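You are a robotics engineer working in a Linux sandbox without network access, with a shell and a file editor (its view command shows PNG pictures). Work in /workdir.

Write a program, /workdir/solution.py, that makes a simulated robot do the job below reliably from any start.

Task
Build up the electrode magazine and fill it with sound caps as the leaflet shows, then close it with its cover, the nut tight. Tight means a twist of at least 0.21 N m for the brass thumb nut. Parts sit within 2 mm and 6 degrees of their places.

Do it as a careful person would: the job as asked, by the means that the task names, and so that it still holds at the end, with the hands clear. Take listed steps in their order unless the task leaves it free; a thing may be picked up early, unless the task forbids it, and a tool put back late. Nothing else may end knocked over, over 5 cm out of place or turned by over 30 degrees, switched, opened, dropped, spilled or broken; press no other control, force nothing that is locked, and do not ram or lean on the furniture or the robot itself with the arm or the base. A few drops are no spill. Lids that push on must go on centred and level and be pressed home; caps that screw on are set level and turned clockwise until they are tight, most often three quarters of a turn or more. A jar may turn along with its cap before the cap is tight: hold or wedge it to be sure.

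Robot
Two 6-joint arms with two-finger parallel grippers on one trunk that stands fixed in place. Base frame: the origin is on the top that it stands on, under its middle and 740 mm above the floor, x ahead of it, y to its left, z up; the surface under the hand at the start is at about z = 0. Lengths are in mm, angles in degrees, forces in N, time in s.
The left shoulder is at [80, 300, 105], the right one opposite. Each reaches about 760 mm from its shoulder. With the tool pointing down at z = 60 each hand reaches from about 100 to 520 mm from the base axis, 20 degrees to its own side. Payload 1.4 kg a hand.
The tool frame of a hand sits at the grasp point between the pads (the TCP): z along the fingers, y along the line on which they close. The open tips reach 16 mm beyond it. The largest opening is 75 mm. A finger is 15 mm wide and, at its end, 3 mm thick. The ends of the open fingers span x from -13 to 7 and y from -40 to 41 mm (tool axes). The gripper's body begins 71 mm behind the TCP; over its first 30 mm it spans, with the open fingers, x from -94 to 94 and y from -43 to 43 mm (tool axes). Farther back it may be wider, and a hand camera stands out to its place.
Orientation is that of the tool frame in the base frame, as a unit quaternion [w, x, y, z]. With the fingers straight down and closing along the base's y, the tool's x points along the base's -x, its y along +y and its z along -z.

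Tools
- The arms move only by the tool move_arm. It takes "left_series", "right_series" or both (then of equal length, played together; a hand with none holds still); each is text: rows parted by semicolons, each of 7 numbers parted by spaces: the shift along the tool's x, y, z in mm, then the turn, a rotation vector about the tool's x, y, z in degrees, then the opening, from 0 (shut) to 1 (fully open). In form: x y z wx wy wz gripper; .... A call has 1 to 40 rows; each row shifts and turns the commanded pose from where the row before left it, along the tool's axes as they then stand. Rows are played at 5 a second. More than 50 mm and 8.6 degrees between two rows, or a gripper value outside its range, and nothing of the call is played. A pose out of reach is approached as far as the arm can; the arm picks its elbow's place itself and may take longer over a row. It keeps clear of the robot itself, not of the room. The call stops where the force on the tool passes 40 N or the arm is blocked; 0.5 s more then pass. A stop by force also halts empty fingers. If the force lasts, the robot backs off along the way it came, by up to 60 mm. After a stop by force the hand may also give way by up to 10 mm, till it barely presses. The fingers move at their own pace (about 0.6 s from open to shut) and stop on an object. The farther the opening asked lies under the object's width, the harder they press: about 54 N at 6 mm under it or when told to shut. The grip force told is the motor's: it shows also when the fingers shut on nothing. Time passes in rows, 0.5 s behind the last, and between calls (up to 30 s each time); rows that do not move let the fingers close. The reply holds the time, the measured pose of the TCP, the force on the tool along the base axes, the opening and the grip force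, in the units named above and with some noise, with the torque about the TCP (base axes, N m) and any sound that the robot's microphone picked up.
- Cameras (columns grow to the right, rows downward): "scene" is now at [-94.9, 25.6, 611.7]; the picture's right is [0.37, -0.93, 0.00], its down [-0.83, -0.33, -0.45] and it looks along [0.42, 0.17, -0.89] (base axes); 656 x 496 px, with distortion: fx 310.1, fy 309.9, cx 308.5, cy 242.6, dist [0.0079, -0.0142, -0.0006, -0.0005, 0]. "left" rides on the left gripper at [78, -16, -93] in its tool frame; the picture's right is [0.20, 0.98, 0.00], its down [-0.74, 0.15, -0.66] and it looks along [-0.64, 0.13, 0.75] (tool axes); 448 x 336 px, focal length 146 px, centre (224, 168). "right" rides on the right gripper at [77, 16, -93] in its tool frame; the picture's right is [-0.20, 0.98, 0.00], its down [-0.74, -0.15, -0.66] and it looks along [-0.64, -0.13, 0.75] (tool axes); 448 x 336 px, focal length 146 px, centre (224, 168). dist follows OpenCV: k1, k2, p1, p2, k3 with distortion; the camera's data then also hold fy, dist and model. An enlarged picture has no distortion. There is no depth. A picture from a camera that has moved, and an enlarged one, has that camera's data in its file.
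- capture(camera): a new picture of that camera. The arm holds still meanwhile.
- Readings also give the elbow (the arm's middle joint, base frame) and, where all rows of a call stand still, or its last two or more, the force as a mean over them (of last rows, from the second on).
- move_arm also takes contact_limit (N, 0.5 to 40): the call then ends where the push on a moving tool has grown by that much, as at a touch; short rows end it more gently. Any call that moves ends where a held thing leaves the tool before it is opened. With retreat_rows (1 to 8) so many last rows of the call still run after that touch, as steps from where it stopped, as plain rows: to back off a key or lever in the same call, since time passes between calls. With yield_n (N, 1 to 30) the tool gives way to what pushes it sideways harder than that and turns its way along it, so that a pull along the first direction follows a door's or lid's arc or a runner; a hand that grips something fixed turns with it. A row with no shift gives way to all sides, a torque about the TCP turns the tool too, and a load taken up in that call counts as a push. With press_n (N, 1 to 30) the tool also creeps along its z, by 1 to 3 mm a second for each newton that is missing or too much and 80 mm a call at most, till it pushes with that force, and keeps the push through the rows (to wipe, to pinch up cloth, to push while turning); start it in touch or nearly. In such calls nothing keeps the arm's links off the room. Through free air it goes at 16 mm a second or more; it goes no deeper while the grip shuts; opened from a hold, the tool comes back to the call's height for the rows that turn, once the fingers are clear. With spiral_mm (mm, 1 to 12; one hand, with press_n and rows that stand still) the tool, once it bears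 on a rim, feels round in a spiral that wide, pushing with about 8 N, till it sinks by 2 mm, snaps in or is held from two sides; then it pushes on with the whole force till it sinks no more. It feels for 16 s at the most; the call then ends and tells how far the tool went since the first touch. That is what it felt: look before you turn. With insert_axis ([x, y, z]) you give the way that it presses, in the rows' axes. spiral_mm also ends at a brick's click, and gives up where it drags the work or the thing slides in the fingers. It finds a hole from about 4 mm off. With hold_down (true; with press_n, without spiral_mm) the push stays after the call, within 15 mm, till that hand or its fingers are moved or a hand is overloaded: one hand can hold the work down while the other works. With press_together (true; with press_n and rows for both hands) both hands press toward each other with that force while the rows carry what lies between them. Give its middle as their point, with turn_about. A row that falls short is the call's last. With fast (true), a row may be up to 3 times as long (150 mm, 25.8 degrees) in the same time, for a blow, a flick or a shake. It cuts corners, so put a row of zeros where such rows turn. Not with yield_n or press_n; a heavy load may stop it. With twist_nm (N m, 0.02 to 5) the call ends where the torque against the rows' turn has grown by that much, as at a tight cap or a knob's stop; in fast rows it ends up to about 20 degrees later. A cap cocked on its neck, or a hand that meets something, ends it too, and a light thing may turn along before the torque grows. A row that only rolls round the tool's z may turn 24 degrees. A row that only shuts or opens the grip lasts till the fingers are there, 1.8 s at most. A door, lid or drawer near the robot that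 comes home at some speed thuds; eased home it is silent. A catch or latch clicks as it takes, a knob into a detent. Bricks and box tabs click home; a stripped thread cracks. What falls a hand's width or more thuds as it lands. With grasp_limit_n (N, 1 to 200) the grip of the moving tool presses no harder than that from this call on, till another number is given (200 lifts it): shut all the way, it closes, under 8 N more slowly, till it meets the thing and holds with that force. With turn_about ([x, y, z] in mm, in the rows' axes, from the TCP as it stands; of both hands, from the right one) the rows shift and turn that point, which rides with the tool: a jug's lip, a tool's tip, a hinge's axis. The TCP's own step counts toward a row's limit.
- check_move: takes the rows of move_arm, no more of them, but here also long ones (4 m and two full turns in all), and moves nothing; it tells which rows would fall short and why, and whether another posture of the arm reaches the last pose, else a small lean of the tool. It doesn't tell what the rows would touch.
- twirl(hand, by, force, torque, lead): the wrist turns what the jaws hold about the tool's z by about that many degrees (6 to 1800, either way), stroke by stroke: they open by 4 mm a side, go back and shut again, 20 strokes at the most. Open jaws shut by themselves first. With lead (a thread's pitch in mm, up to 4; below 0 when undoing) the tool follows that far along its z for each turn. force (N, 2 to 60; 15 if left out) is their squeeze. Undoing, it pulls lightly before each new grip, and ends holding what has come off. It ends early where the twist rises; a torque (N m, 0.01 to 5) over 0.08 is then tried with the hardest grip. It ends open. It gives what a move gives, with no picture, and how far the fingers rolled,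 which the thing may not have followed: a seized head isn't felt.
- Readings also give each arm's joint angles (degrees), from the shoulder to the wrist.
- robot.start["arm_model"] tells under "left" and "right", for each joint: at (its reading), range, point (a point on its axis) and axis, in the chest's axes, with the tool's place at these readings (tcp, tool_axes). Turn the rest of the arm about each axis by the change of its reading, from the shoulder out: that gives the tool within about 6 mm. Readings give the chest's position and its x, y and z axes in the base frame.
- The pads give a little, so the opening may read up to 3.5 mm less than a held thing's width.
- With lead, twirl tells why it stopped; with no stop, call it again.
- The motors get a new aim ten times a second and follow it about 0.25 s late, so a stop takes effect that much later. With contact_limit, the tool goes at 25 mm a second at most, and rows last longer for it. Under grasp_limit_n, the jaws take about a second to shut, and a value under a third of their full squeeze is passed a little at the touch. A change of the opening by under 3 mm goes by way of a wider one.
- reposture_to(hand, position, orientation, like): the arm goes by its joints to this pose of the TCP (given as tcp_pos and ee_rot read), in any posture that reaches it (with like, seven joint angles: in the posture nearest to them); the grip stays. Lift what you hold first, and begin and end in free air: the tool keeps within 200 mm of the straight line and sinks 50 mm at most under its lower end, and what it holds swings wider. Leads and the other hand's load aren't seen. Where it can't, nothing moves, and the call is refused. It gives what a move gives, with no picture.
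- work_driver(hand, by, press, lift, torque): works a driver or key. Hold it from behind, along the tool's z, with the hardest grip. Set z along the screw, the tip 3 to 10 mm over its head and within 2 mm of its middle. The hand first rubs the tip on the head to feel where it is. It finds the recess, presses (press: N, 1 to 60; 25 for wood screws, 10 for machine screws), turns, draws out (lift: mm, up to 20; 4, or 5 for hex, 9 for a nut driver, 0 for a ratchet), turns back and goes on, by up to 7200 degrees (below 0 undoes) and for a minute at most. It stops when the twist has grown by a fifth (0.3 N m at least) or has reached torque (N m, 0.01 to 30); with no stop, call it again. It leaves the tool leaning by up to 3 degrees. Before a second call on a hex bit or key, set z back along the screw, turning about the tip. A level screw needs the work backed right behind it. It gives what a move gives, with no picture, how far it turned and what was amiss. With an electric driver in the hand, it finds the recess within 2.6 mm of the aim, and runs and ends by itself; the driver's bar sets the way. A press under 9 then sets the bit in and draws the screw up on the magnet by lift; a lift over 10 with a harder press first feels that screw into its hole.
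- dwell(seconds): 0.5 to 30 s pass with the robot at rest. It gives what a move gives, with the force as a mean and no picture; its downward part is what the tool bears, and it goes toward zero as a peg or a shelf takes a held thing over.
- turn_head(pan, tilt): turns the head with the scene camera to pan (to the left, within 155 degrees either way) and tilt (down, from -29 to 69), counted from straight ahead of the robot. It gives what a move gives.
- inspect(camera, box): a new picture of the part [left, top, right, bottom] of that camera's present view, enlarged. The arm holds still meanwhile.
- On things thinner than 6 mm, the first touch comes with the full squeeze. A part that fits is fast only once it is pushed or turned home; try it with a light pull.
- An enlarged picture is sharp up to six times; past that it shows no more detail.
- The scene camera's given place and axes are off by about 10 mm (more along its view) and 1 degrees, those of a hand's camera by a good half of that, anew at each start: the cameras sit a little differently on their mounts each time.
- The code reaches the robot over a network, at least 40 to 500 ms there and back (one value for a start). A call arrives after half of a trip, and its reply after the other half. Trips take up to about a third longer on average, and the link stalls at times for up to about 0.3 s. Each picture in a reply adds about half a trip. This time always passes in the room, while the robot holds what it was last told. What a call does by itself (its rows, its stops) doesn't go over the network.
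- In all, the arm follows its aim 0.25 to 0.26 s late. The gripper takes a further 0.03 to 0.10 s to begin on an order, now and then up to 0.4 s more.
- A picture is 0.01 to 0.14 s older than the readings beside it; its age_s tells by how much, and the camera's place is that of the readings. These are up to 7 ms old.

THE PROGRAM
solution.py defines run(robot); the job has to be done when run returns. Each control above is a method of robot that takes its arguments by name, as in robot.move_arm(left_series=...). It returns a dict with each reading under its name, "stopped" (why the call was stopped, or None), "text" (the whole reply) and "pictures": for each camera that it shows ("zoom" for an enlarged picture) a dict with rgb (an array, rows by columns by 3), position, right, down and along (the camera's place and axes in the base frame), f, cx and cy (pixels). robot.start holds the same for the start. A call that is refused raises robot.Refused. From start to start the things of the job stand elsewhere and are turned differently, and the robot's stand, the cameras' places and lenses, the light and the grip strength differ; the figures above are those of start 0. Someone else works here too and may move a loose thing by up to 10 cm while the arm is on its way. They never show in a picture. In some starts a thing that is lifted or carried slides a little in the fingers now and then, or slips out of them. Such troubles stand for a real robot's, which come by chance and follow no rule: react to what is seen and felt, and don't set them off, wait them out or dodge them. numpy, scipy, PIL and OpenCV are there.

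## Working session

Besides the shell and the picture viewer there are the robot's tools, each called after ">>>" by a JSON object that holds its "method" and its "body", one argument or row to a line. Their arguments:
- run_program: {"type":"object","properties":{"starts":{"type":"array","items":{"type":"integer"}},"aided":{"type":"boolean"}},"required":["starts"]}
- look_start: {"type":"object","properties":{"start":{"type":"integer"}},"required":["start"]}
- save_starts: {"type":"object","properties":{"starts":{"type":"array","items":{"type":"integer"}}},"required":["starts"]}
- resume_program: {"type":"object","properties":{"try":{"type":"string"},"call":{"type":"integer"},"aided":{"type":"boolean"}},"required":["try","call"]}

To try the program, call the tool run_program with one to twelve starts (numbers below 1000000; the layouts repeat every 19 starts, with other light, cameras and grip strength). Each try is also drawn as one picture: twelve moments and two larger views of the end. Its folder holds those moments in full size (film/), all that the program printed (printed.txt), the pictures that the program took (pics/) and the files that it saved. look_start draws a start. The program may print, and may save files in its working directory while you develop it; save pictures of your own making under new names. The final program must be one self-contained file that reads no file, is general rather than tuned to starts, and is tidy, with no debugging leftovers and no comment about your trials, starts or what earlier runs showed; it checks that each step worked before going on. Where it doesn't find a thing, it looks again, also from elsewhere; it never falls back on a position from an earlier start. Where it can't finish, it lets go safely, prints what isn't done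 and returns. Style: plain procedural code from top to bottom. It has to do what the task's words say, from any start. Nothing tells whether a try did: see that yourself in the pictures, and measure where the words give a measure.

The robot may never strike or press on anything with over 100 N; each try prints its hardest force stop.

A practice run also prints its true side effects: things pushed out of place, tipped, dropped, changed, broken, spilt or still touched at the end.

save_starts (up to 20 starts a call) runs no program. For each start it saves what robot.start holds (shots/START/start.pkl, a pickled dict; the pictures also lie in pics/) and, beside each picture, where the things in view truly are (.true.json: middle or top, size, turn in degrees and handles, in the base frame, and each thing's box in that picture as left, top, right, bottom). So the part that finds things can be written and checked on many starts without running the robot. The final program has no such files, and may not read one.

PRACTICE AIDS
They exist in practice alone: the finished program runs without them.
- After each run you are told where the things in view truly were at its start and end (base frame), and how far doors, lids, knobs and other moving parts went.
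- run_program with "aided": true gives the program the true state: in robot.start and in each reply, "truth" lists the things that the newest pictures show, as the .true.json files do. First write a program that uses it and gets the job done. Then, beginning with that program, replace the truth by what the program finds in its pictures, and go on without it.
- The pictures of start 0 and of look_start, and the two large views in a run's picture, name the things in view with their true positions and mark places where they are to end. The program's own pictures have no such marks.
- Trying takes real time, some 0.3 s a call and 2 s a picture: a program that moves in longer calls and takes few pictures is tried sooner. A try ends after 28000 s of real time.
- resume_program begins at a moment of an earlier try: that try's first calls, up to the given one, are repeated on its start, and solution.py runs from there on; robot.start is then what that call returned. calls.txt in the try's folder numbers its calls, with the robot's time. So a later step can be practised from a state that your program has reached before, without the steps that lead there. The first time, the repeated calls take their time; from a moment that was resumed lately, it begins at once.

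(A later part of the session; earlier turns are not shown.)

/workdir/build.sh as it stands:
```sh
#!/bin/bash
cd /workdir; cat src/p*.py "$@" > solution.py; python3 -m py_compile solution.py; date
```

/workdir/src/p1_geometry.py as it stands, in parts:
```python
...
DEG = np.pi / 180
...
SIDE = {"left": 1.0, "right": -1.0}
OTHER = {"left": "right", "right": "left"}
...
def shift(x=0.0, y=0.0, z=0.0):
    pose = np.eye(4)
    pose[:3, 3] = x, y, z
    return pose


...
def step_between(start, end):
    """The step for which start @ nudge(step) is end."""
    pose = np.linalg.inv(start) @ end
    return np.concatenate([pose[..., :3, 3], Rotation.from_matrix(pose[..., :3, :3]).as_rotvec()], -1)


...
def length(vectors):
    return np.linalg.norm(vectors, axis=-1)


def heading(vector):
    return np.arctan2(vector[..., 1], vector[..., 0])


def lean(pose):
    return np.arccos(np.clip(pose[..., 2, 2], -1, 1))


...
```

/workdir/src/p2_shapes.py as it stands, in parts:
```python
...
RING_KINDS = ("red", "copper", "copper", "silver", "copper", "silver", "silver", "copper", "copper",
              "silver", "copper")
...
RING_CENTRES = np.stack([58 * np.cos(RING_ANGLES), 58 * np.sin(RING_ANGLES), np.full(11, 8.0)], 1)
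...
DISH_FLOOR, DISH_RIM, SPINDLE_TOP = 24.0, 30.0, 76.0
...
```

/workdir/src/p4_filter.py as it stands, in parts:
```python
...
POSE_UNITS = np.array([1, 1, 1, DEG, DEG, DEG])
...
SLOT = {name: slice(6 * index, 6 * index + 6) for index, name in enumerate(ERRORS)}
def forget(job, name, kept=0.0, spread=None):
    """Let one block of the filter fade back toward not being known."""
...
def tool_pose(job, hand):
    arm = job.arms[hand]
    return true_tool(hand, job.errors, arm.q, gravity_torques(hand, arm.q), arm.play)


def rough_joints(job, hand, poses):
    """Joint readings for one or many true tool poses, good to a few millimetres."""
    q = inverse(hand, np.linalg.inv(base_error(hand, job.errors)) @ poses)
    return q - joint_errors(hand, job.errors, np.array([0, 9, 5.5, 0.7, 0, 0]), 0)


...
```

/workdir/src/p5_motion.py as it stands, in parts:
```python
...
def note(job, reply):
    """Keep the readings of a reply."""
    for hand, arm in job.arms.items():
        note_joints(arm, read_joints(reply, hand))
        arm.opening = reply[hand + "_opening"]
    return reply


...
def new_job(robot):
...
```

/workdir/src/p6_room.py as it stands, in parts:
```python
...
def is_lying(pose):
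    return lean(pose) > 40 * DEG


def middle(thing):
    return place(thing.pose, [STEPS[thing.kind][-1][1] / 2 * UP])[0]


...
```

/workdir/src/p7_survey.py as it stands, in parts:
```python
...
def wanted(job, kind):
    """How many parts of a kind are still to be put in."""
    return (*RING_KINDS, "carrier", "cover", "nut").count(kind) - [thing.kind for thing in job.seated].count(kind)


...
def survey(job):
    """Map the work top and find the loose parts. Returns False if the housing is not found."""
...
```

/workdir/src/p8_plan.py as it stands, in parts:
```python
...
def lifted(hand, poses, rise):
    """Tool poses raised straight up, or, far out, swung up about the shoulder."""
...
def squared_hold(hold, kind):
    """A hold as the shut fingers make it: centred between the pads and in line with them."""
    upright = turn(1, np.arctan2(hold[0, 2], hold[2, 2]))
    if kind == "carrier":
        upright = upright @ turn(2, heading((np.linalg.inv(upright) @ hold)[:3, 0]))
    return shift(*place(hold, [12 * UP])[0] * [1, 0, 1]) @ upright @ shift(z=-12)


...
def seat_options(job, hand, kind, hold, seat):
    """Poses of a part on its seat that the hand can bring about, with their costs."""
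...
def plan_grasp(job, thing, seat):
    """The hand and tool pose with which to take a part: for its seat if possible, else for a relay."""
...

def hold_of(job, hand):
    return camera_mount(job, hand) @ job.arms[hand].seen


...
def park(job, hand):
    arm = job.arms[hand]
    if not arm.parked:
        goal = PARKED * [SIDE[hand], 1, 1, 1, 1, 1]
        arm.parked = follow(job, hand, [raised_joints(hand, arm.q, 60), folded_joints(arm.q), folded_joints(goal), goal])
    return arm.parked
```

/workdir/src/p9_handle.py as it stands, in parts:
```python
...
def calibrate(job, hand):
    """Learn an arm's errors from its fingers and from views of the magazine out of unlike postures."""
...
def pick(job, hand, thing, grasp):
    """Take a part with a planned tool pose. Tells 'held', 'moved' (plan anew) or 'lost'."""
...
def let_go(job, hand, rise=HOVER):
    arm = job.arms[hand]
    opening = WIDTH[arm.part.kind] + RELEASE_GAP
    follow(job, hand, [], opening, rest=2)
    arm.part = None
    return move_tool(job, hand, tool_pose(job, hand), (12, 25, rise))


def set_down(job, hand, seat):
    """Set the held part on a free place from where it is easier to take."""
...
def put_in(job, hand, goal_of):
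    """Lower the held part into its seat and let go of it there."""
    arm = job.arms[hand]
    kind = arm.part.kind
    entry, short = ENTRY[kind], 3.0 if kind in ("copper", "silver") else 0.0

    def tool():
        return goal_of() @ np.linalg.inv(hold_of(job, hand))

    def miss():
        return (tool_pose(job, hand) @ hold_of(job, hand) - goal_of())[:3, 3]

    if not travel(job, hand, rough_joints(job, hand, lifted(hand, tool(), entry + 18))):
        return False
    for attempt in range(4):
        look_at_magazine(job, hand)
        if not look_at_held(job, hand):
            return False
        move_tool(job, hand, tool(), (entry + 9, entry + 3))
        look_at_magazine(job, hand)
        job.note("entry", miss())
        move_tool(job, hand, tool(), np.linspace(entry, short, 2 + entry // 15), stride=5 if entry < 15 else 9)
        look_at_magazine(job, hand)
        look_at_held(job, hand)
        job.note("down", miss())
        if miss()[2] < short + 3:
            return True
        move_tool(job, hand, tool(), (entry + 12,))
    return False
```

```bash
cd /workdir; df -h . | tail -1; du -sh runs; ls runs/014_start0/pics | head -5; head -8 runs/014_start0/calls.txt; cat runs/014_start0/pics/$(ls runs/014_start0/pics | grep json | tail -1); cat runs/014_start0/printed.txt
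```

```text
/dev/vda        252G  2.7G   79G   4% /
956M	runs
000_left.json
000_left.png
000_right.json
000_right.png
000_scene.json
1 0.8 s reposture_to
2 6.9 s move_arm
3 7.8 s reposture_to
4 14.0 s move_arm
5 15.3 s turn_head
6 15.4 s inspect
7 15.8 s inspect
8 16.0 s inspect
{"position": [-93.9, -46.4, 622.2], "right": [-0.5741, -0.8188, 0.0], "down": [-0.6711, 0.4705, -0.5729], "along": [0.4691, -0.3289, -0.8196], "f": 1443.8, "cx": 318.4, "cy": 783.8, "age_s": 0.032}
```

```bash
cd /workdir; cat > src/pz_run.py <<'EOF'


# ---------------------------------------------------------------------------------------------
# The job, step by step
# ---------------------------------------------------------------------------------------------

ORDER = ("carrier", "red", "copper", "silver", "cover", "nut")
SEAT_HEIGHT = {"carrier": DISH_FLOOR, "cover": DISH_FLOOR + 25, "nut": DISH_FLOOR + 41}


def seat_pose(job, kind, ring=None):
    if kind in SEAT_HEIGHT:
        return job.fixed["housing"] @ shift(z=SEAT_HEIGHT[kind])
    return job.fixed["carrier"] @ shift(*RING_CENTRES[ring, :2])


def free_rings(job, kind):
    taken = [thing.ring for thing in job.seated]
    return [ring for ring, wants in enumerate(RING_KINDS) if wants == kind and ring not in taken] or [None]


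def seat_part(job, hand):
    """Put the held part in a seat, or, where the hand can't reach one, down for another grasp."""
    arm = job.arms[hand]
    thing, hold = arm.part, hold_of(job, hand)
    options = []
    for ring in free_rings(job, thing.kind):
        seat = seat_pose(job, thing.kind, ring)
        goals, costs = seat_options(job, hand, thing.kind, squared_hold(hold, thing.kind), seat)
        options.append((costs.min(), ring, np.linalg.inv(seat) @ goals[np.argmin(costs)]))
    cost, ring, turned = min(options, key=lambda option: option[0])
    if cost == np.inf:
        return set_down(job, hand, seat)
    if not put_in(job, hand, lambda: seat_pose(job, thing.kind, ring) @ turned):
        return False
    thing.pose, thing.ring = seat_pose(job, thing.kind, ring), ring
    job.seated.append(thing)
    if thing.kind == "carrier":
        job.fixed["carrier"] = thing.pose
        forget(job, "carrier", spread=np.diag((POSE_UNITS * [0.5, 0.5, 0.2, 0.1, 0.1, 0.8]) ** 2))
    return let_go(job, hand)


def fetch(job, kind):
    """Move one part of a kind a step on. Returns False where the work top has to be surveyed anew."""
    seat = seat_pose(job, kind, free_rings(job, kind)[0])
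    things = [thing for thing in job.loose if thing.kind == kind]
    for thing in sorted(things, key=lambda thing: length(thing.pose[:3, 3] - seat[:3, 3]) - 500 * min(thing.support, 0.6)):
        plan = plan_grasp(job, thing, seat)
        if plan:
            break
    else:
        return False
    hand, grasp = plan
    if not park(job, OTHER[hand]):
        return False
    if not job.arms[hand].known:
        return calibrate(job, hand)
    outcome = pick(job, hand, thing, grasp)
    return outcome == "moved" or (outcome == "held" and seat_part(job, hand))


def run(robot):
    job = new_job(robot)
    for hand in SIDE:
        park(job, hand)
    survey(job)
    for kind in ORDER[:-1]:
        while wanted(job, kind):
            if not fetch(job, kind):
                print("not done:", kind)
                return
EOF
python3 - <<'EOF'
import re
s=open('/workdir/src/p9_handle.py').read()
s=s.replace('''        job.note("entry", miss())\n''','').replace('''        job.note("down", miss())\n''','')
old=s[s.index("def hold_of") if "def hold_of" in s else 0:0]
open('/workdir/src/p9_handle.py','w').write(s)
EOF
cat > dev/rec.py <<'EOF'


import pickle, time, traceback, functools
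np.set_printoptions(precision=1, suppress=True, linewidth=200)
DEV = SimpleNamespace(n=0, t=0, truth={}, job=None, out=None, depth=0, reply=None, fresh=[])
SHORT = {'black cap carrier': 'carrier', 'red end stop': 'red', 'domed copper cap': 'copper', 'pointed silver cap': 'silver',
         'clear magazine cover': 'cover', 'brass thumb nut': 'nut', 'burnt welding cap': 'burnt'}

def log(*a):
    DEV.out.write(f"{DEV.n:4d} {DEV.t:6.1f} " + "  " * DEV.depth + " ".join(f"{x:.2f}" if isinstance(x, (float, np.floating)) else str(x) for x in a) + "\n"); DEV.out.flush()

def pack(r):
    r = dict(r); r['pictures'] = {k: dict(p, rgb=cv2.imencode('.png', np.asarray(p['rgb']))[1]) for k, p in (r.get('pictures') or {}).items()}
    return r

def seen_reply(name, k, r):
    DEV.n += 1; DEV.t = r.get('time_s', DEV.t); DEV.reply = r
    if r.get('truth'): DEV.fresh = r['truth']
    if r.get('stopped'): log('STOPPED', name, r['stopped'], r.get('left_contact_force'), r.get('right_contact_force'))
    if r.get('sound') or 'sound' in r.get('text', ''): log('SOUND', r.get('sound'), [l for l in r.get('text', '').split('\n') if 'sound' in l])

class Recorder:
    def __init__(s, robot):
        s.robot, s.start, s.Refused, s.f = robot, robot.start, robot.Refused, open('rec.pkl', 'wb')
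        pickle.dump(('start', {}, pack(robot.start)), s.f)
    def __getattr__(s, name):
        def call(**k):
            try: r = getattr(s.robot, name)(**k)
            except s.Refused as e:
                pickle.dump((name, k, str(e)), s.f); s.f.flush(); DEV.n += 1; log('REFUSED', name, e); raise
            pickle.dump((name, k, pack(r)), s.f); s.f.flush(); seen_reply(name, k, r)
            return r
        return call

def traced(name, before=None, after=None):
    f = globals()[name]
    @functools.wraps(f)
    def g(*a, **k):
        if before:
            log(name, *before(*a, **k)); DEV.depth += 1
        try: r = f(*a, **k)
        finally: DEV.depth -= bool(before)
        if after:
            x = after(r, *a, **k)
            if x is not None: log(name, '->', *x)
        return r
    globals()[name] = g

def p3(pose): return pose[:3, 3]
def fitx(fit): return ('none',) if not fit else ('sup', fit.support, 'surp', fit.surprise, 'n', fit.count)
def true_near(kind, point):
    c = [t for t in DEV.fresh if SHORT.get(t['name']) == kind]
    if not c: return ''
    t = min(c, key=lambda t: length(np.array(t['centre']) - point))
    return f"true {t['centre']} tilt {t['tilt']}"
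def heldx(job, hand):
    arm = job.arms[hand]
    if arm.part is None: return ()
    pose = tool_pose(job, hand) @ hold_of(job, hand)
    rel = np.linalg.inv(job.fixed['housing']) @ pose
    return ('rel', p3(rel), 'lean', lean(rel) / DEG, 'yaw', heading(rel[:3, 0]) / DEG, 'open', arm.opening, true_near(arm.part.kind, middle(SimpleNamespace(kind=arm.part.kind, pose=pose))))
def thingx(t): return (t.kind, middle(t), 'lean', lean(t.pose) / DEG)
def keep(job): DEV.job = job; return None

traced('new_job', None, lambda r, *a: keep(r))
traced('survey', lambda job: (), lambda r, job: (r, 'housing', p3(job.fixed['housing']) if job.fixed else None, '; '.join(f"{t.kind} {middle(t).round().astype(int)} {'L' * int(is_lying(t.pose))} {t.support:.2f}" for t in job.loose)))
traced('park', None, lambda r, job, hand: None if r else (hand, r))
traced('calibrate', lambda job, hand: (hand,), lambda r, job, hand: (r, 'zero', job.errors[SLOT[hand, 'zero']] / DEG, 'base', job.errors[SLOT[hand, 'base']] / POSE_UNITS, 'mount', job.errors[SLOT[hand, 'mount']] / POSE_UNITS))
traced('find_fingers', None, lambda r, *a: (r,))
traced('look_at_magazine', None, lambda r, job, hand, *a, **k: fitx(r) + ((step_between(r.prior, r.pose) / POSE_UNITS,) if r else ()) + heldx(job, hand))
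traced('look_at_part', None, lambda r, job, hand, thing, *a: fitx(r) + ((step_between(r.prior, r.pose) / POSE_UNITS,) if r else ()) + thingx(thing) + (true_near(thing.kind, middle(thing)),))
traced('look_at_held', None, lambda r, job, hand, *a: fitx(r) + ((step_between(r.prior, r.pose) / POSE_UNITS,) if r else ()) + heldx(job, hand))
traced('plan_grasp', None, lambda r, job, thing, seat: thingx(thing) + ((r[0], 'tilt', (np.pi - lean(r[1])) / DEG, 'q', rough_joints(job, *r) / DEG) if r else ('none',)))
for _n in ('pick', 'set_down', 'put_in', 'let_go', 'seat_part'):
    traced(_n, lambda job, hand, *a, **k: (hand,), lambda r, *a, **k: (r,))
traced('move_tool', None, lambda r, job, hand, pose, rises, *a, **k: (r, np.array(rises), 'miss', p3(tool_pose(job, hand)) - p3(lifted(hand, pose, rises[-1])), 'F', DEV.reply.get(hand + '_contact_force')))
traced('travel', None, lambda r, *a, **k: None if r else (r,))

real_run = run
def run(robot):
    DEV.out = open('log.txt', 'w'); t0 = time.time()
    try: real_run(Recorder(robot))
    except Exception:
        log(traceback.format_exc()); print(traceback.format_exc()[-600:])
    log('END', time.time() - t0)
EOF
./build.sh dev/rec.py
```

```text
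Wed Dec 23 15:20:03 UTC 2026
```

>>> {"method": "run_program", "body": {
  "starts": [0,1,2],
  "aided": true
}}

```text
start 0: the program ran to its end; ended at 187 s after 140 calls; force stops 0; side effects: none; picture: runs/015_start0/film.png
truly, at the start (base frame, mm): black cap carrier middle [268.0, 371.0, 13.0], turned 29.0 degrees; red end stop middle [271.0, 10.0, 11.0], turned -103.0 degrees; domed copper cap middle [287.0, -188.0, 11.0], turned 123.0 degrees; domed copper cap middle [107.0, 170.0, 11.0], turned -62.0 degrees; pointed silver cap middle [177.0, -177.0, 16.0], turned -168.0 degrees; domed copper cap middle [408.0, -144.0, 11.0], turned 32.0 degrees; pointed silver cap middle [417.0, -4.0, 12.0], turned -117.0 degrees; pointed silver cap middle [363.0, 258.0, 12.0], turned -144.0 degrees; domed copper cap middle [429.0, -94.0, 11.0], turned 9.0 degrees; domed copper cap middle [173.0, -89.0, 15.0], turned -11.0 degrees; pointed silver cap middle [494.0, 117.0, 12.0], turned -76.0 degrees; domed copper cap middle [166.0, 108.0, 11.0], turned -133.0 degrees; clear magazine cover middle [456.0, 516.0, 8.0], turned 175.0 degrees; brass thumb nut middle [579.0, 62.0, 9.0], turned -82.0 degrees; leaflet middle [601.0, -249.0, 133.0], turned -149.0 degrees; burnt welding cap middle [245.0, -37.0, 14.0], turned -135.0 degrees
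truly, at the end (base frame, mm): black cap carrier middle [336.0, 103.0, 37.0], turned -135.0 degrees; red end stop middle [295.0, 144.0, 35.0], turned 1.0 degrees; domed copper cap middle [287.0, -188.0, 11.0], turned 123.0 degrees; domed copper cap middle [107.0, 170.0, 11.0], turned -62.0 degrees; pointed silver cap middle [177.0, -177.0, 16.0], turned -168.0 degrees; domed copper cap middle [408.0, -144.0, 11.0], turned 32.0 degrees; pointed silver cap middle [417.0, -4.0, 12.0], turned -117.0 degrees; pointed silver cap middle [363.0, 258.0, 12.0], turned -144.0 degrees; domed copper cap middle [429.0, -94.0, 11.0], turned 9.0 degrees; domed copper cap middle [173.0, -89.0, 15.0], turned -11.0 degrees; pointed silver cap middle [494.0, 117.0, 12.0], turned -76.0 degrees; domed copper cap middle [428.0, 336.0, 11.0], turned -41.0 degrees; clear magazine cover middle [456.0, 516.0, 8.0], turned 175.0 degrees; brass thumb nut middle [579.0, 62.0, 9.0], turned -82.0 degrees; burnt welding cap middle [143.0, -71.0, 14.0], turned -135.0 degrees; burnt welding cap middle [245.0, -37.0, 14.0], turned -135.0 degrees
 recent call last):
  File "solution.py", line 1675, in run
    try: real_run(Recorder(robot))
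         ~~~~~~~~^^^^^^^^^^^^^^^^^
  File "solution.py", line 1591, in run
    if not fetch(job, kind):
           ~~~~~^^^^^^^^^^^
  File "solution.py", line 1580, in fetch
    outcome = pick(job, hand, thing, grasp)
  File "solution.py", line 1634, in g
    try: r = f(*a, **k)
             ~^^^^^^^^^
  File "solution.py", line 1459, in pick
    job.loose.remove(thing)
    ~~~~~~~~~~~~~~~~^^^^^^^
ValueError: The truth value of an array with more than one element is ambiguous. Use a.any() or a.all()

start 1: the program ran to its end; ended at 196 s after 126 calls; force stops 0; side effects: none; picture: runs/015_start1/film.png
truly, at the start (base frame, mm): black cap carrier middle [241.0, 49.0, 13.0], turned -177.0 degrees; red end stop middle [394.0, -143.0, 11.0], turned -99.0 degrees; domed copper cap middle [117.0, -147.0, 11.0], turned 77.0 degrees; domed copper cap middle [474.0, -221.0, 11.0], turned -20.0 degrees; pointed silver cap middle [207.0, -603.0, 12.0], turned 123.0 degrees; domed copper cap middle [344.0, -595.0, 11.0], turned -139.0 degrees; pointed silver cap middle [299.0, -588.0, 12.0], turned -36.0 degrees; domed copper cap middle [436.0, -306.0, 11.0], turned -40.0 degrees; domed copper cap middle [425.0, -208.0, 11.0], turned 25.0 degrees; pointed silver cap middle [184.0, -303.0, 8.0], turned -168.0 degrees; domed copper cap middle [413.0, -258.0, 11.0], turned 64.0 degrees; clear magazine cover middle [317.0, 264.0, 8.0], turned 127.0 degrees; brass thumb nut middle [150.0, -258.0, 9.0], turned -6.0 degrees; burnt welding cap middle [299.0, -353.0, 14.0], turned -90.0 degrees; blue cap tray middle [275.0, -425.0, 5.0], turned -90.0 degrees; burnt welding cap middle [251.0, -449.0, 14.0], turned -90.0 degrees
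truly, at the end (base frame, mm): black cap carrier middle [264.0, -190.0, 37.0], turned -90.0 degrees; red end stop middle [206.0, -190.0, 35.0], turned -49.0 degrees; domed copper cap middle [117.0, -147.0, 11.0], turned 77.0 degrees; domed copper cap middle [474.0, -221.0, 11.0], turned -20.0 degrees; pointed silver cap middle [196.0, -455.0, 16.0], turned 17.0 degrees; domed copper cap middle [436.0, -306.0, 11.0], turned -40.0 degrees; domed copper cap middle [425.0, -208.0, 11.0], turned 25.0 degrees; pointed silver cap middle [184.0, -303.0, 8.0], turned -168.0 degrees; domed copper cap middle [413.0, -258.0, 11.0], turned 64.0 degrees; clear magazine cover middle [317.0, 264.0, 8.0], turned 127.0 degrees; brass thumb nut middle [150.0, -258.0, 9.0], turned -6.0 degrees; blue cap tray middle [275.0, -425.0, 5.0], turned -90.0 degrees
 recent call last):
  File "solution.py", line 1675, in run
    try: real_run(Recorder(robot))
         ~~~~~~~~^^^^^^^^^^^^^^^^^
  File "solution.py", line 1591, in run
    if not fetch(job, kind):
           ~~~~~^^^^^^^^^^^
  File "solution.py", line 1580, in fetch
    outcome = pick(job, hand, thing, grasp)
  File "solution.py", line 1634, in g
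    try: r = f(*a, **k)
             ~^^^^^^^^^
  File "solution.py", line 1459, in pick
    job.loose.remove(thing)
    ~~~~~~~~~~~~~~~~^^^^^^^
ValueError: The truth value of an array with more than one element is ambiguous. Use a.any() or a.all()

start 2: the program ran to its end; ended at 87 s after 74 calls; force stops 0; side effects: none; picture: runs/015_start2/film.png
truly, at the start (base frame, mm): black cap carrier middle [179.0, -5.0, 13.0], turned 3.0 degrees; red end stop middle [161.0, -404.0, 11.0], turned 19.0 degrees; domed copper cap middle [470.0, -399.0, 11.0], turned 119.0 degrees; domed copper cap middle [472.0, -356.0, 11.0], turned 43.0 degrees; pointed silver cap middle [198.0, -126.0, 12.0], turned 23.0 degrees; domed copper cap middle [391.0, -492.0, 15.0], turned -163.0 degrees; pointed silver cap middle [385.0, -629.0, 12.0], turned -157.0 degrees; pointed silver cap middle [460.0, -573.0, 12.0], turned 136.0 degrees; domed copper cap middle [510.0, -457.0, 11.0], turned -29.0 degrees; domed copper cap middle [281.0, -647.0, 11.0], turned 76.0 degrees; pointed silver cap middle [449.0, -206.0, 12.0], turned 125.0 degrees; domed copper cap middle [334.0, -460.0, 15.0], turned 141.0 degrees; clear magazine cover middle [269.0, 183.0, 8.0], turned 169.0 degrees; brass thumb nut middle [393.0, -93.0, 9.0], turned -34.0 degrees; burnt welding cap middle [301.0, -499.0, 14.0], turned -90.0 degrees; blue cap tray middle [325.0, -475.0, 5.0], turned -90.0 degrees
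truly, at the end (base frame, mm): black cap carrier middle [179.0, -5.0, 13.0], turned 3.0 degrees; red end stop middle [161.0, -404.0, 11.0], turned 19.0 degrees; domed copper cap middle [470.0, -399.0, 11.0], turned 119.0 degrees; domed copper cap middle [472.0, -356.0, 11.0], turned 43.0 degrees; pointed silver cap middle [198.0, -126.0, 12.0], turned 23.0 degrees; domed copper cap middle [391.0, -492.0, 15.0], turned -163.0 degrees; pointed silver cap middle [460.0, -573.0, 12.0], turned 136.0 degrees; domed copper cap middle [510.0, -457.0, 11.0], turned -29.0 degrees; pointed silver cap middle [449.0, -206.0, 12.0], turned 125.0 degrees; domed copper cap middle [334.0, -460.0, 15.0], turned 141.0 degrees; clear magazine cover middle [269.0, 183.0, 8.0], turned 169.0 degrees; brass thumb nut middle [393.0, -93.0, 9.0], turned -34.0 degrees; burnt welding cap middle [349.0, -403.0, 14.0], turned -90.0 degrees; blue cap tray middle [325.0, -475.0, 5.0], turned -90.0 degrees; leaflet middle [645.0, -255.0, 133.0], turned -89.0 degrees
n.py", line 645, in resync
    note(job, job.robot.reposture_to(hand=hand, position=pose[:3, 3].tolist(), orientation=[w, x, y, z]))
              ~~~~~~~~~~~~~~~~~~~~~~^^^^^^^^^^^^^^^^^^^^^^^^^^^^^^^^^^^^^^^^^^^^^^^^^^^^^^^^^^^^^^^^^^^^
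  File "solution.py", line 1621, in call
    try: r = getattr(s.robot, name)(**k)
             ~~~~~~~~~~~~~~~~~~~~~~^^^^^
    return self._answer()
           ~~~~~~~~~~~~^^
Refused: it found no way there; nothing moved
```

```bash
cd /workdir; for s in 0 1 2; do echo == $s; cut -c1-330 runs/015_start$s/log.txt | head -50; done
```

```text
== 0
   4   15.0 survey
  60   59.1 survey -> True housing [339.5  92.5  -0. ] cover [466 503   8]  1.00; carrier [274 362  13]  1.00; copper [167 100  11]  0.83; copper [ 282 -197   11]  0.82; copper [ 403 -155   11]  0.82; copper [109 164  11]  0.82; copper [169 -98  15]  0.81; copper [ 427 -109   11]  0.80; silver [ 172 -184   15]  0.67; nut [580  4
  60   59.1 plan_grasp -> carrier [274.2 361.5  12.6] lean 0.01 left tilt 8.00 q [ 20.9  -7.2 132.7  55.3  -8.  -95.2]
  60   59.1 calibrate left
  62   69.6   find_fingers -> True
  63   69.6   look_at_magazine -> sup 0.68 surp 2.69 n 193 [27.5 -7.8 -5.8  2.2 -4.   0.9]
  65   73.6   look_at_magazine -> sup 0.38 surp 3.94 n 167 [-5.4 -0.2 -2.1 -0.1  0.8 -0.3]
  67   79.3   look_at_magazine -> sup 0.44 surp 2.93 n 181 [-3.   2.6  2.6  0.4  0.7 -0.1]
  69   83.5   look_at_magazine -> sup 0.42 surp 8.07 n 117 [-2.   4.1 -0.8  0.5  0.1 -0.2]
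  71   88.2   look_at_magazine -> sup 0.53 surp 2.70 n 211 [ 0.5  1.1  0.3  0.1 -0.2 -0.1]
  73   94.3   look_at_magazine -> sup 0.46 surp 1.88 n 175 [ 0.7  1.3  0.1  0.3 -0.   0.1]
  73   94.3 calibrate -> True zero [-0.   0.8 -0.1 -4.7 -1.3 -0.3] base [-13.9  -4.6   6.9   0.4  -0.1  -1.3] mount [  1.1   3.8 -11.4   0.2   0.1  -0.2]
  73   94.3 plan_grasp -> carrier [274.2 361.5  12.6] lean 0.01 left tilt 16.00 q [  16.    -2.   129.3   60.5  -13.9 -101.4]
  73   94.3 pick left
  75  101.8   look_at_part -> sup 0.89 surp 10.83 n 300 [-3.7  3.8  2.7  0.4  0.7 -0. ] carrier [275.2 364.2  12.6] lean 0.01 true [268.0, 371.0, 13.0] tilt 0
  76  103.7   move_tool -> True [30 16] miss [ 3.5 -0.5 -0. ] F [1.6, -1.0, 3.6]
  77  103.7   look_at_part -> sup 0.88 surp 3.91 n 270 [-0.6 -0.4  0.8 -0.   0.1  0. ] carrier [275.  364.4  12.8] lean 0.02 true [268.0, 371.0, 13.0] tilt 0
  78  105.6   move_tool -> True [8 0] miss [ 2.6 -0.4 -0.1] F [0.3, -1.3, 3.5]
  79  105.6   look_at_part -> sup 0.88 surp 0.34 n 260 [-0.  -0.1  0.2 -0.   0.  -0. ] carrier [275.1 364.3  12.9] lean 0.03 true [268.0, 371.0, 13.0] tilt 0
  81  109.2   move_tool -> True [12 45] miss [-2.1 -0.9 -4.6] F [0.9, -1.6, -5.7]
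  82  109.2   look_at_held -> sup 0.85 surp 0.11 n 260 [ 0.  -0.1  0.3 -0.3  0.   0.1] rel [ 243.6 -139.5   41.7] lean 1.31 yaw 164.40 open 35.40 true [266.0, 372.0, 54.0] tilt 1
  82  109.2 pick -> held
  82  109.2 seat_part left
  82  109.2   put_in left
  84  115.6     look_at_magazine -> sup 0.64 surp 9.25 n 86 [-0.1  2.3 -0.3  0.2 -0.  -0.4] rel [-1.1 -2.9 90.1] lean 0.72 yaw 0.10 open 35.40 true [340.0, 103.0, 101.0] tilt 1
  85  115.6     look_at_held -> sup 0.83 surp 0.00 n 259 [ 0.  0. -0. -0. -0.  0.] rel [-1.1 -2.9 90.1] lean 0.74 yaw 0.11 open 35.40 true [340.0, 103.0, 101.0] tilt 1
  86  117.8     move_tool -> True [61 55] miss [ 1.3  0.9 -4.6] F [2.3, 0.4, 2.0]
  87  117.8     look_at_magazine -> sup 0.57 surp 0.66 n 90 [ 0.2  0.2 -0.3  0.  -0.  -0. ] rel [ 0.4 -1.3 74.3] lean 0.90 yaw 0.36 open 35.40 true [338.0, 103.0, 85.0] tilt 1
  88  120.9     move_tool -> True [52. 39. 26. 13.  0.] miss [-1.   0.5  2.2] F [1.0, -0.1, 6.0]
  89  120.9     look_at_magazine -> sup 0.53 surp 1.42 n 153 [ 0.7  0.4 -0.3  0.1 -0.  -0. ] rel [ 1.   0.1 26. ] lean 0.48 yaw -0.28 open 35.40 true [336.0, 103.0, 37.0] tilt 0
  90  120.9     look_at_held -> sup 0.85 surp 0.07 n 260 [-0.2 -0.   0.  -0.   0.5  0.1] rel [ 0.8  0.1 26. ] lean 0.05 yaw -0.17 open 35.40 true [336.0, 103.0, 37.0] tilt 0
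  90  120.9   put_in -> True
  90  120.9   let_go left
  92  124.7     move_tool -> True [12 25 45] miss [ 1.8 -0.1 -0.7] F [-1.0, -0.4, -3.7]
  92  124.7   let_go -> True
  92  124.7 seat_part -> True
  92  124.7 plan_grasp -> red [270.   -0.5  11. ] lean 0.00 left tilt 8.00 q [-54.5  24.5  96.9  61.3   9.9  79.6]
  92  124.7 pick left
  94  128.9   look_at_part -> sup 0.69 surp 0.56 n 89 [ 2.5 -0.9  0.5 -0.1 -0.1 -0. ] red [272.2  -0.9  11. ] lean 0.00 true [271.0, 10.0, 11.0] tilt 0
  95  131.2   move_tool -> True [30 16] miss [ 1.1 -0.7  0.9] F [0.3, 0.0, 3.1]
  96  131.2   look_at_part -> sup 0.67 surp 0.78 n 91 [ 1.1  0.4  0.4 -0.1 -0.   0. ] red [273.   -0.4  11.1] lean 0.00 true [271.0, 10.0, 11.0] tilt 0
  97  133.1   move_tool -> True [8 0] miss [ 2.1 -0.7  1.7] F [-0.7, -0.6, 3.6]
  98  133.1   look_at_part -> sup 0.62 surp 0.11 n 91 [-0.5 -0.1 -0.  -0.   0.  -0. ] red [272.6  -0.4  11.1] lean 0.01 true [271.0, 10.0, 11.0] tilt 0
  99  134.8   move_tool -> True [0] miss [1.7 0.2 0. ] F [5.2, -5.8, 0.5]
 100  134.8   look_at_part -> sup 0.61 surp 0.18 n 93 [-0.2 -0.5  0.1 -0.1 -0.  -0. ] red [272.4  -0.6  11.1] lean 0.01 true [271.0, 10.0, 11.0] tilt 0
 101  136.6   move_tool -> True [0] miss [ 2.3 -0.2  2.5] F [-3.6, 6.6, -2.2]
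 102  136.6   look_at_part -> sup 0.62 surp 0.21 n 92 [-0.2 -0.   0.2 -0.  -0.  -0. ] red [272.1  -0.5  11.1] lean 0.01 true [271.0, 10.0, 11.0] tilt 0
 104  139.9   move_tool -> True [12 45] miss [ 0.7 -0.7  0.3] F [0.0, 1.2, -2.9]
 105  139.9   look_at_held -> sup 0.74 surp 0.41 n 55 [-0.3  0.4  0.3  0.6 -0.   0. ] rel [-22.  114.4  43.5] lean 0.82 yaw 91.18 open 17.30 true [271.0, 8.0, 54.0] tilt 1
 105  139.9 pick -> held
== 1
   4   15.8 survey
  65   90.0 survey -> True housing [ 275.8 -178.4   -0. ] carrier [240  62  13]  1.00; cover [310 279   8]  1.00; copper [ 484 -202   11]  0.81; copper [ 448 -288   11]  0.81; copper [ 434 -190   11]  0.80; copper [ 122 -138   11]  0.80; copper [ 423 -241   11]  0.80; copper [ 364 -580   11]  0.79; silver [ 195 -292    9] L 0.69
  65   90.0 plan_grasp -> carrier [239.7  61.7  12.6] lean 0.01 right tilt 8.00 q [60.9 31.2 85.7 64.2  7.9 97.4]
  65   90.0 calibrate right
  67   98.9   find_fingers -> True
  68   98.9   look_at_magazine -> sup 0.65 surp 2.35 n 223 [ 1.8 -1.6  0.3 -1.2  2.1 -2.2]
  70  104.2   look_at_magazine -> sup 0.42 surp 4.14 n 174 [ 5.3 -2.7  6.5 -0.8 -0.1 -0. ]
  72  110.0   look_at_magazine -> sup 0.40 surp 2.68 n 145 [-1.8 -0.8  0.5 -0.   0.8 -0.1]
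  74  114.9   look_at_magazine -> sup 0.45 surp 3.71 n 140 [-0.8  2.4  0.8  0.5  0.3 -0.2]
  76  119.4   look_at_magazine -> sup 0.38 surp 1.55 n 174 [-0.9 -0.7  0.4 -0.1  0.  -0.1]
  78  124.5   look_at_magazine -> sup 0.55 surp 1.41 n 200 [-0.3  0.8 -0.4  0.1  0.1 -0.1]
  78  124.5 calibrate -> True zero [ 0.  -0.3  0.   3.3  0.2 -0.7] base [26.2  5.4 -1.6  0.1 -0.2  1.5] mount [ 2.3 -0.8 -5.3  0.   0.6  0. ]
  78  124.5 plan_grasp -> carrier [239.7  61.7  12.6] lean 0.01 right tilt 8.00 q [62.3 28.9 90.3 58.2  7.7 91. ]
  78  124.5 pick right
  80  128.8   look_at_part -> sup 0.85 surp 21.64 n 293 [-0.1 -4.4  7.4 -0.3 -1.2 -0.1] carrier [243.2  58.6  12.7] lean 0.00 true [241.0, 49.0, 13.0] tilt 0
  81  131.4   move_tool -> True [30 16] miss [ 1.3  0.1 -1.8] F [0.7, 1.0, 2.6]
  82  131.4   look_at_part -> sup 0.85 surp 1.92 n 271 [ 1.3  0.7  0.5  0.  -0.2 -0. ] carrier [242.6  59.2  12.8] lean 0.01 true [241.0, 49.0, 13.0] tilt 0
  83  133.7   move_tool -> True [8 0] miss [ 1.3 -1.3 -0.7] F [0.9, 1.1, 2.4]
  84  133.7   look_at_part -> sup 0.86 surp 0.54 n 257 [-0.1  0.3  0.3 -0.  -0.   0.2] carrier [242.3  59.   12.8] lean 0.01 true [241.0, 49.0, 13.0] tilt 0
  85  136.0   move_tool -> True [0] miss [0.4 0.9 0.6] F [0.7, 0.3, -2.7]
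  86  136.0   look_at_part -> sup 0.84 surp 6.34 n 258 [ 0.5 -0.2  1.  -0.  -0.1 -0. ] carrier [242.3  59.1  13.1] lean 0.02 true [241.0, 49.0, 13.0] tilt 0
  88  140.8   move_tool -> True [12 45] miss [-0.6 -3.3 -7.1] F [-1.4, -0.8, -5.4]
  89  140.8   look_at_held -> sup 0.83 surp 0.06 n 259 [ 0.2 -0.   0.2  0.  -0.1  0.1] rel [  27.3 -234.9   38.5] lean 0.87 yaw -87.04 open 34.50 true [239.0, 47.0, 50.0] tilt 1
  89  140.8 pick -> held
  89  140.8 seat_part right
  89  140.8   put_in right
  91  145.7     look_at_magazine -> sup 0.63 surp 3.38 n 92 [ 1.3  1.   0.3  0.1 -0.2 -0.1] rel [-0.3  0.7 90.7] lean 0.15 yaw 0.04 open 34.50 true [266.0, -190.0, 102.0] tilt 1
  92  145.7     look_at_held -> sup 0.82 surp 0.01 n 259 [-0.  -0.  -0.1 -0.   0.   0. ] rel [-0.3  0.7 90.7] lean 0.13 yaw 0.08 open 34.50 true [266.0, -190.0, 102.0] tilt 1
  93  148.7     move_tool -> True [61 55] miss [-1.2 -1.1 -2.9] F [1.1, -0.4, 1.9]
  94  148.7     look_at_magazine -> sup 0.62 surp 2.40 n 94 [ 0.8 -0.  -0.2 -0.  -0.1  0. ] rel [ 1.2  1.3 75.9] lean 0.34 yaw 0.01 open 34.50 true [264.0, -191.0, 88.0] tilt 1
  95  152.4     move_tool -> True [52. 39. 26. 13.  0.] miss [-1.3 -0.8  1.7] F [0.6, -2.2, 5.4]
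  96  152.4     look_at_magazine -> sup 0.58 surp 2.05 n 130 [ 1.   0.1 -0.   0.  -0.1  0.1] rel [ 0.7  0.7 25.5] lean 0.24 yaw 0.09 open 34.50 true [265.0, -190.0, 37.0] tilt 0
  97  152.4     look_at_held -> sup 0.81 surp 0.23 n 258 [-0.1 -0.2  0.1 -0.5  0.3  0.3] rel [ 0.6  0.5 25.5] lean 0.39 yaw 0.38 open 34.50 true [265.0, -190.0, 37.0] tilt 0
  97  152.4   put_in -> True
  97  152.4   let_go right
  99  157.3     move_tool -> True [12 25 45] miss [-0.8 -1.2 -1.3] F [-0.2, 1.6, -4.4]
  99  157.3   let_go -> True
  99  157.3 seat_part -> True
  99  157.3 plan_grasp -> red [ 399.5 -126.6   11. ] lean 0.00 right tilt 8.00 q [25.2 23.1 98.2 48.7  3.5 30.2]
  99  157.3 pick right
 101  160.5   look_at_part -> sup 0.64 surp 0.83 n 89 [ 4.2 -2.2 -0.3  0.  -0.  -0. ] red [ 403.4 -128.8   11. ] lean 0.00 true [394.0, -143.0, 11.0] tilt 0
 102  163.4   move_tool -> True [30 16] miss [0.4 1.6 1. ] F [-0.8, 1.5, 2.9]
 103  163.4   look_at_part -> sup 0.58 surp 0.23 n 90 [-0.4  0.   0.2  0.  -0.   0. ] red [ 403.  -128.9   11. ] lean 0.01 true [394.0, -143.0, 11.0] tilt 0
 104  165.9   move_tool -> True [8 0] miss [-0.7  0.1  0.2] F [-1.0, 0.1, 3.0]
 105  165.9   look_at_part -> sup 0.52 surp 1.11 n 93 [ 0.   0.1  0.5  0.  -0.1  0. ] red [ 402.8 -128.8   11.1] lean 0.01 true [394.0, -143.0, 11.0] tilt 0
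 107  170.2   move_tool -> True [12 45] miss [ 0.3  0.2 -0.2] F [-0.1, -0.3, -4.2]
 108  170.2   look_at_held -> sup 0.75 surp 0.11 n 52 [ 0.1 -0.1  0.4  0.  -0.8 -0. ] rel [-129.1  -46.2   46. ] lean 1.08 yaw 175.40 open 17.40 true [394.0, -143.0, 56.0] tilt 0
 108  170.2 pick -> held
 108  170.2 seat_part right
 108  170.2   put_in right
== 2
   4   14.1 survey
  66   70.0 survey -> True housing [ 316.8 -251.    -0. ] carrier [179 -10  13]  1.00; cover [273 176   8]  1.00; copper [ 384 -501   15]  0.85; copper [ 328 -468   15]  0.84; copper [ 468 -366   11]  0.83; copper [ 465 -409   11]  0.81; copper [ 271 -654   11]  0.80; copper [ 503 -467   11]  0.77; silver [ 451 -582   11]  0.73;
  66   70.0 plan_grasp -> carrier [179.4 -10.5  12.6] lean 0.01 right tilt 16.00 q [ 67.    7.7 117.8  40.7  -8.1 -29.6]
  66   70.0 calibrate right
  68   80.2   find_fingers -> True
  69   80.2   look_at_magazine -> sup 0.61 surp 2.36 n 238 [  2.3 -12.2  -3.3  -0.2  -1.3  -2.7]
  71   84.2   look_at_magazine -> sup 0.38 surp 2.98 n 158 [ 1.   0.2  1.3 -0.9 -0.1 -0.1]
  73   86.8   look_at_magazine -> sup 0.45 surp 3.51 n 196 [ 0.2  0.9 -1.   0.1 -0.3  0.1]
  74   86.8   REFUSED reposture_to it found no way there; nothing moved
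  74   86.8 Traceback (most recent call last):
  File "solution.py", line 1675, in run
    try: real_run(Recorder(robot))
         ~~~~~~~~^^^^^^^^^^^^^^^^^
  File "solution.py", line 1591, in run
    if not fetch(job, kind):
           ~~~~~^^^^^^^^^^^
  File "solution.py", line 1579, in fetch
    return calibrate(job, hand)
  File "solution.py", line 1634, in g
    try: r = f(*a, **k)
             ~^^^^^^^^^
  File "solution.py", line 1383, in calibrate
    if not travel(job, hand, goal, FULL_OPENING):
           ~~~~~~^^^^^^^^^^^^^^^^^^^^^^^^^^^^^^^
  File "solution.py", line 1634, in g
    try: r = f(*a, **k)
             ~^^^^^^^^^
  File "solution.py", line 1324, in travel
    return follow(job, hand, paths[int(np.argmax(gaps))], opening, rest=2)
  File "solution.py", line 666, in follow
    resync(job, hand)
    ~~~~~~^^^^^^^^^^^
  File "solution.py", line 645, in resync
    note(job, job.robot.reposture_to(hand=hand, position=pose[:3, 3].tolist(), orientation=[w, x, y, z]))
              ~~~~~~~~~~~~~~~~~~~~~~^^^^^^^^^^^^^^^^^^^^^^^^^^^^^^^^^^^^^^^^^^^^^^^^^^^^^^^^^^^^^^^^^^^^
  File "solution.py", line 1621, in call
    try: r = getattr(s.robot, name)(**k)
             ~~~~~~~~~~~~~~~~~~~~~~^^^^^
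    return self._answer()
           ~~~~~~~~~~~~^^
Refused: it found no way there; nothing moved

  74   86.8 END 134.24
```

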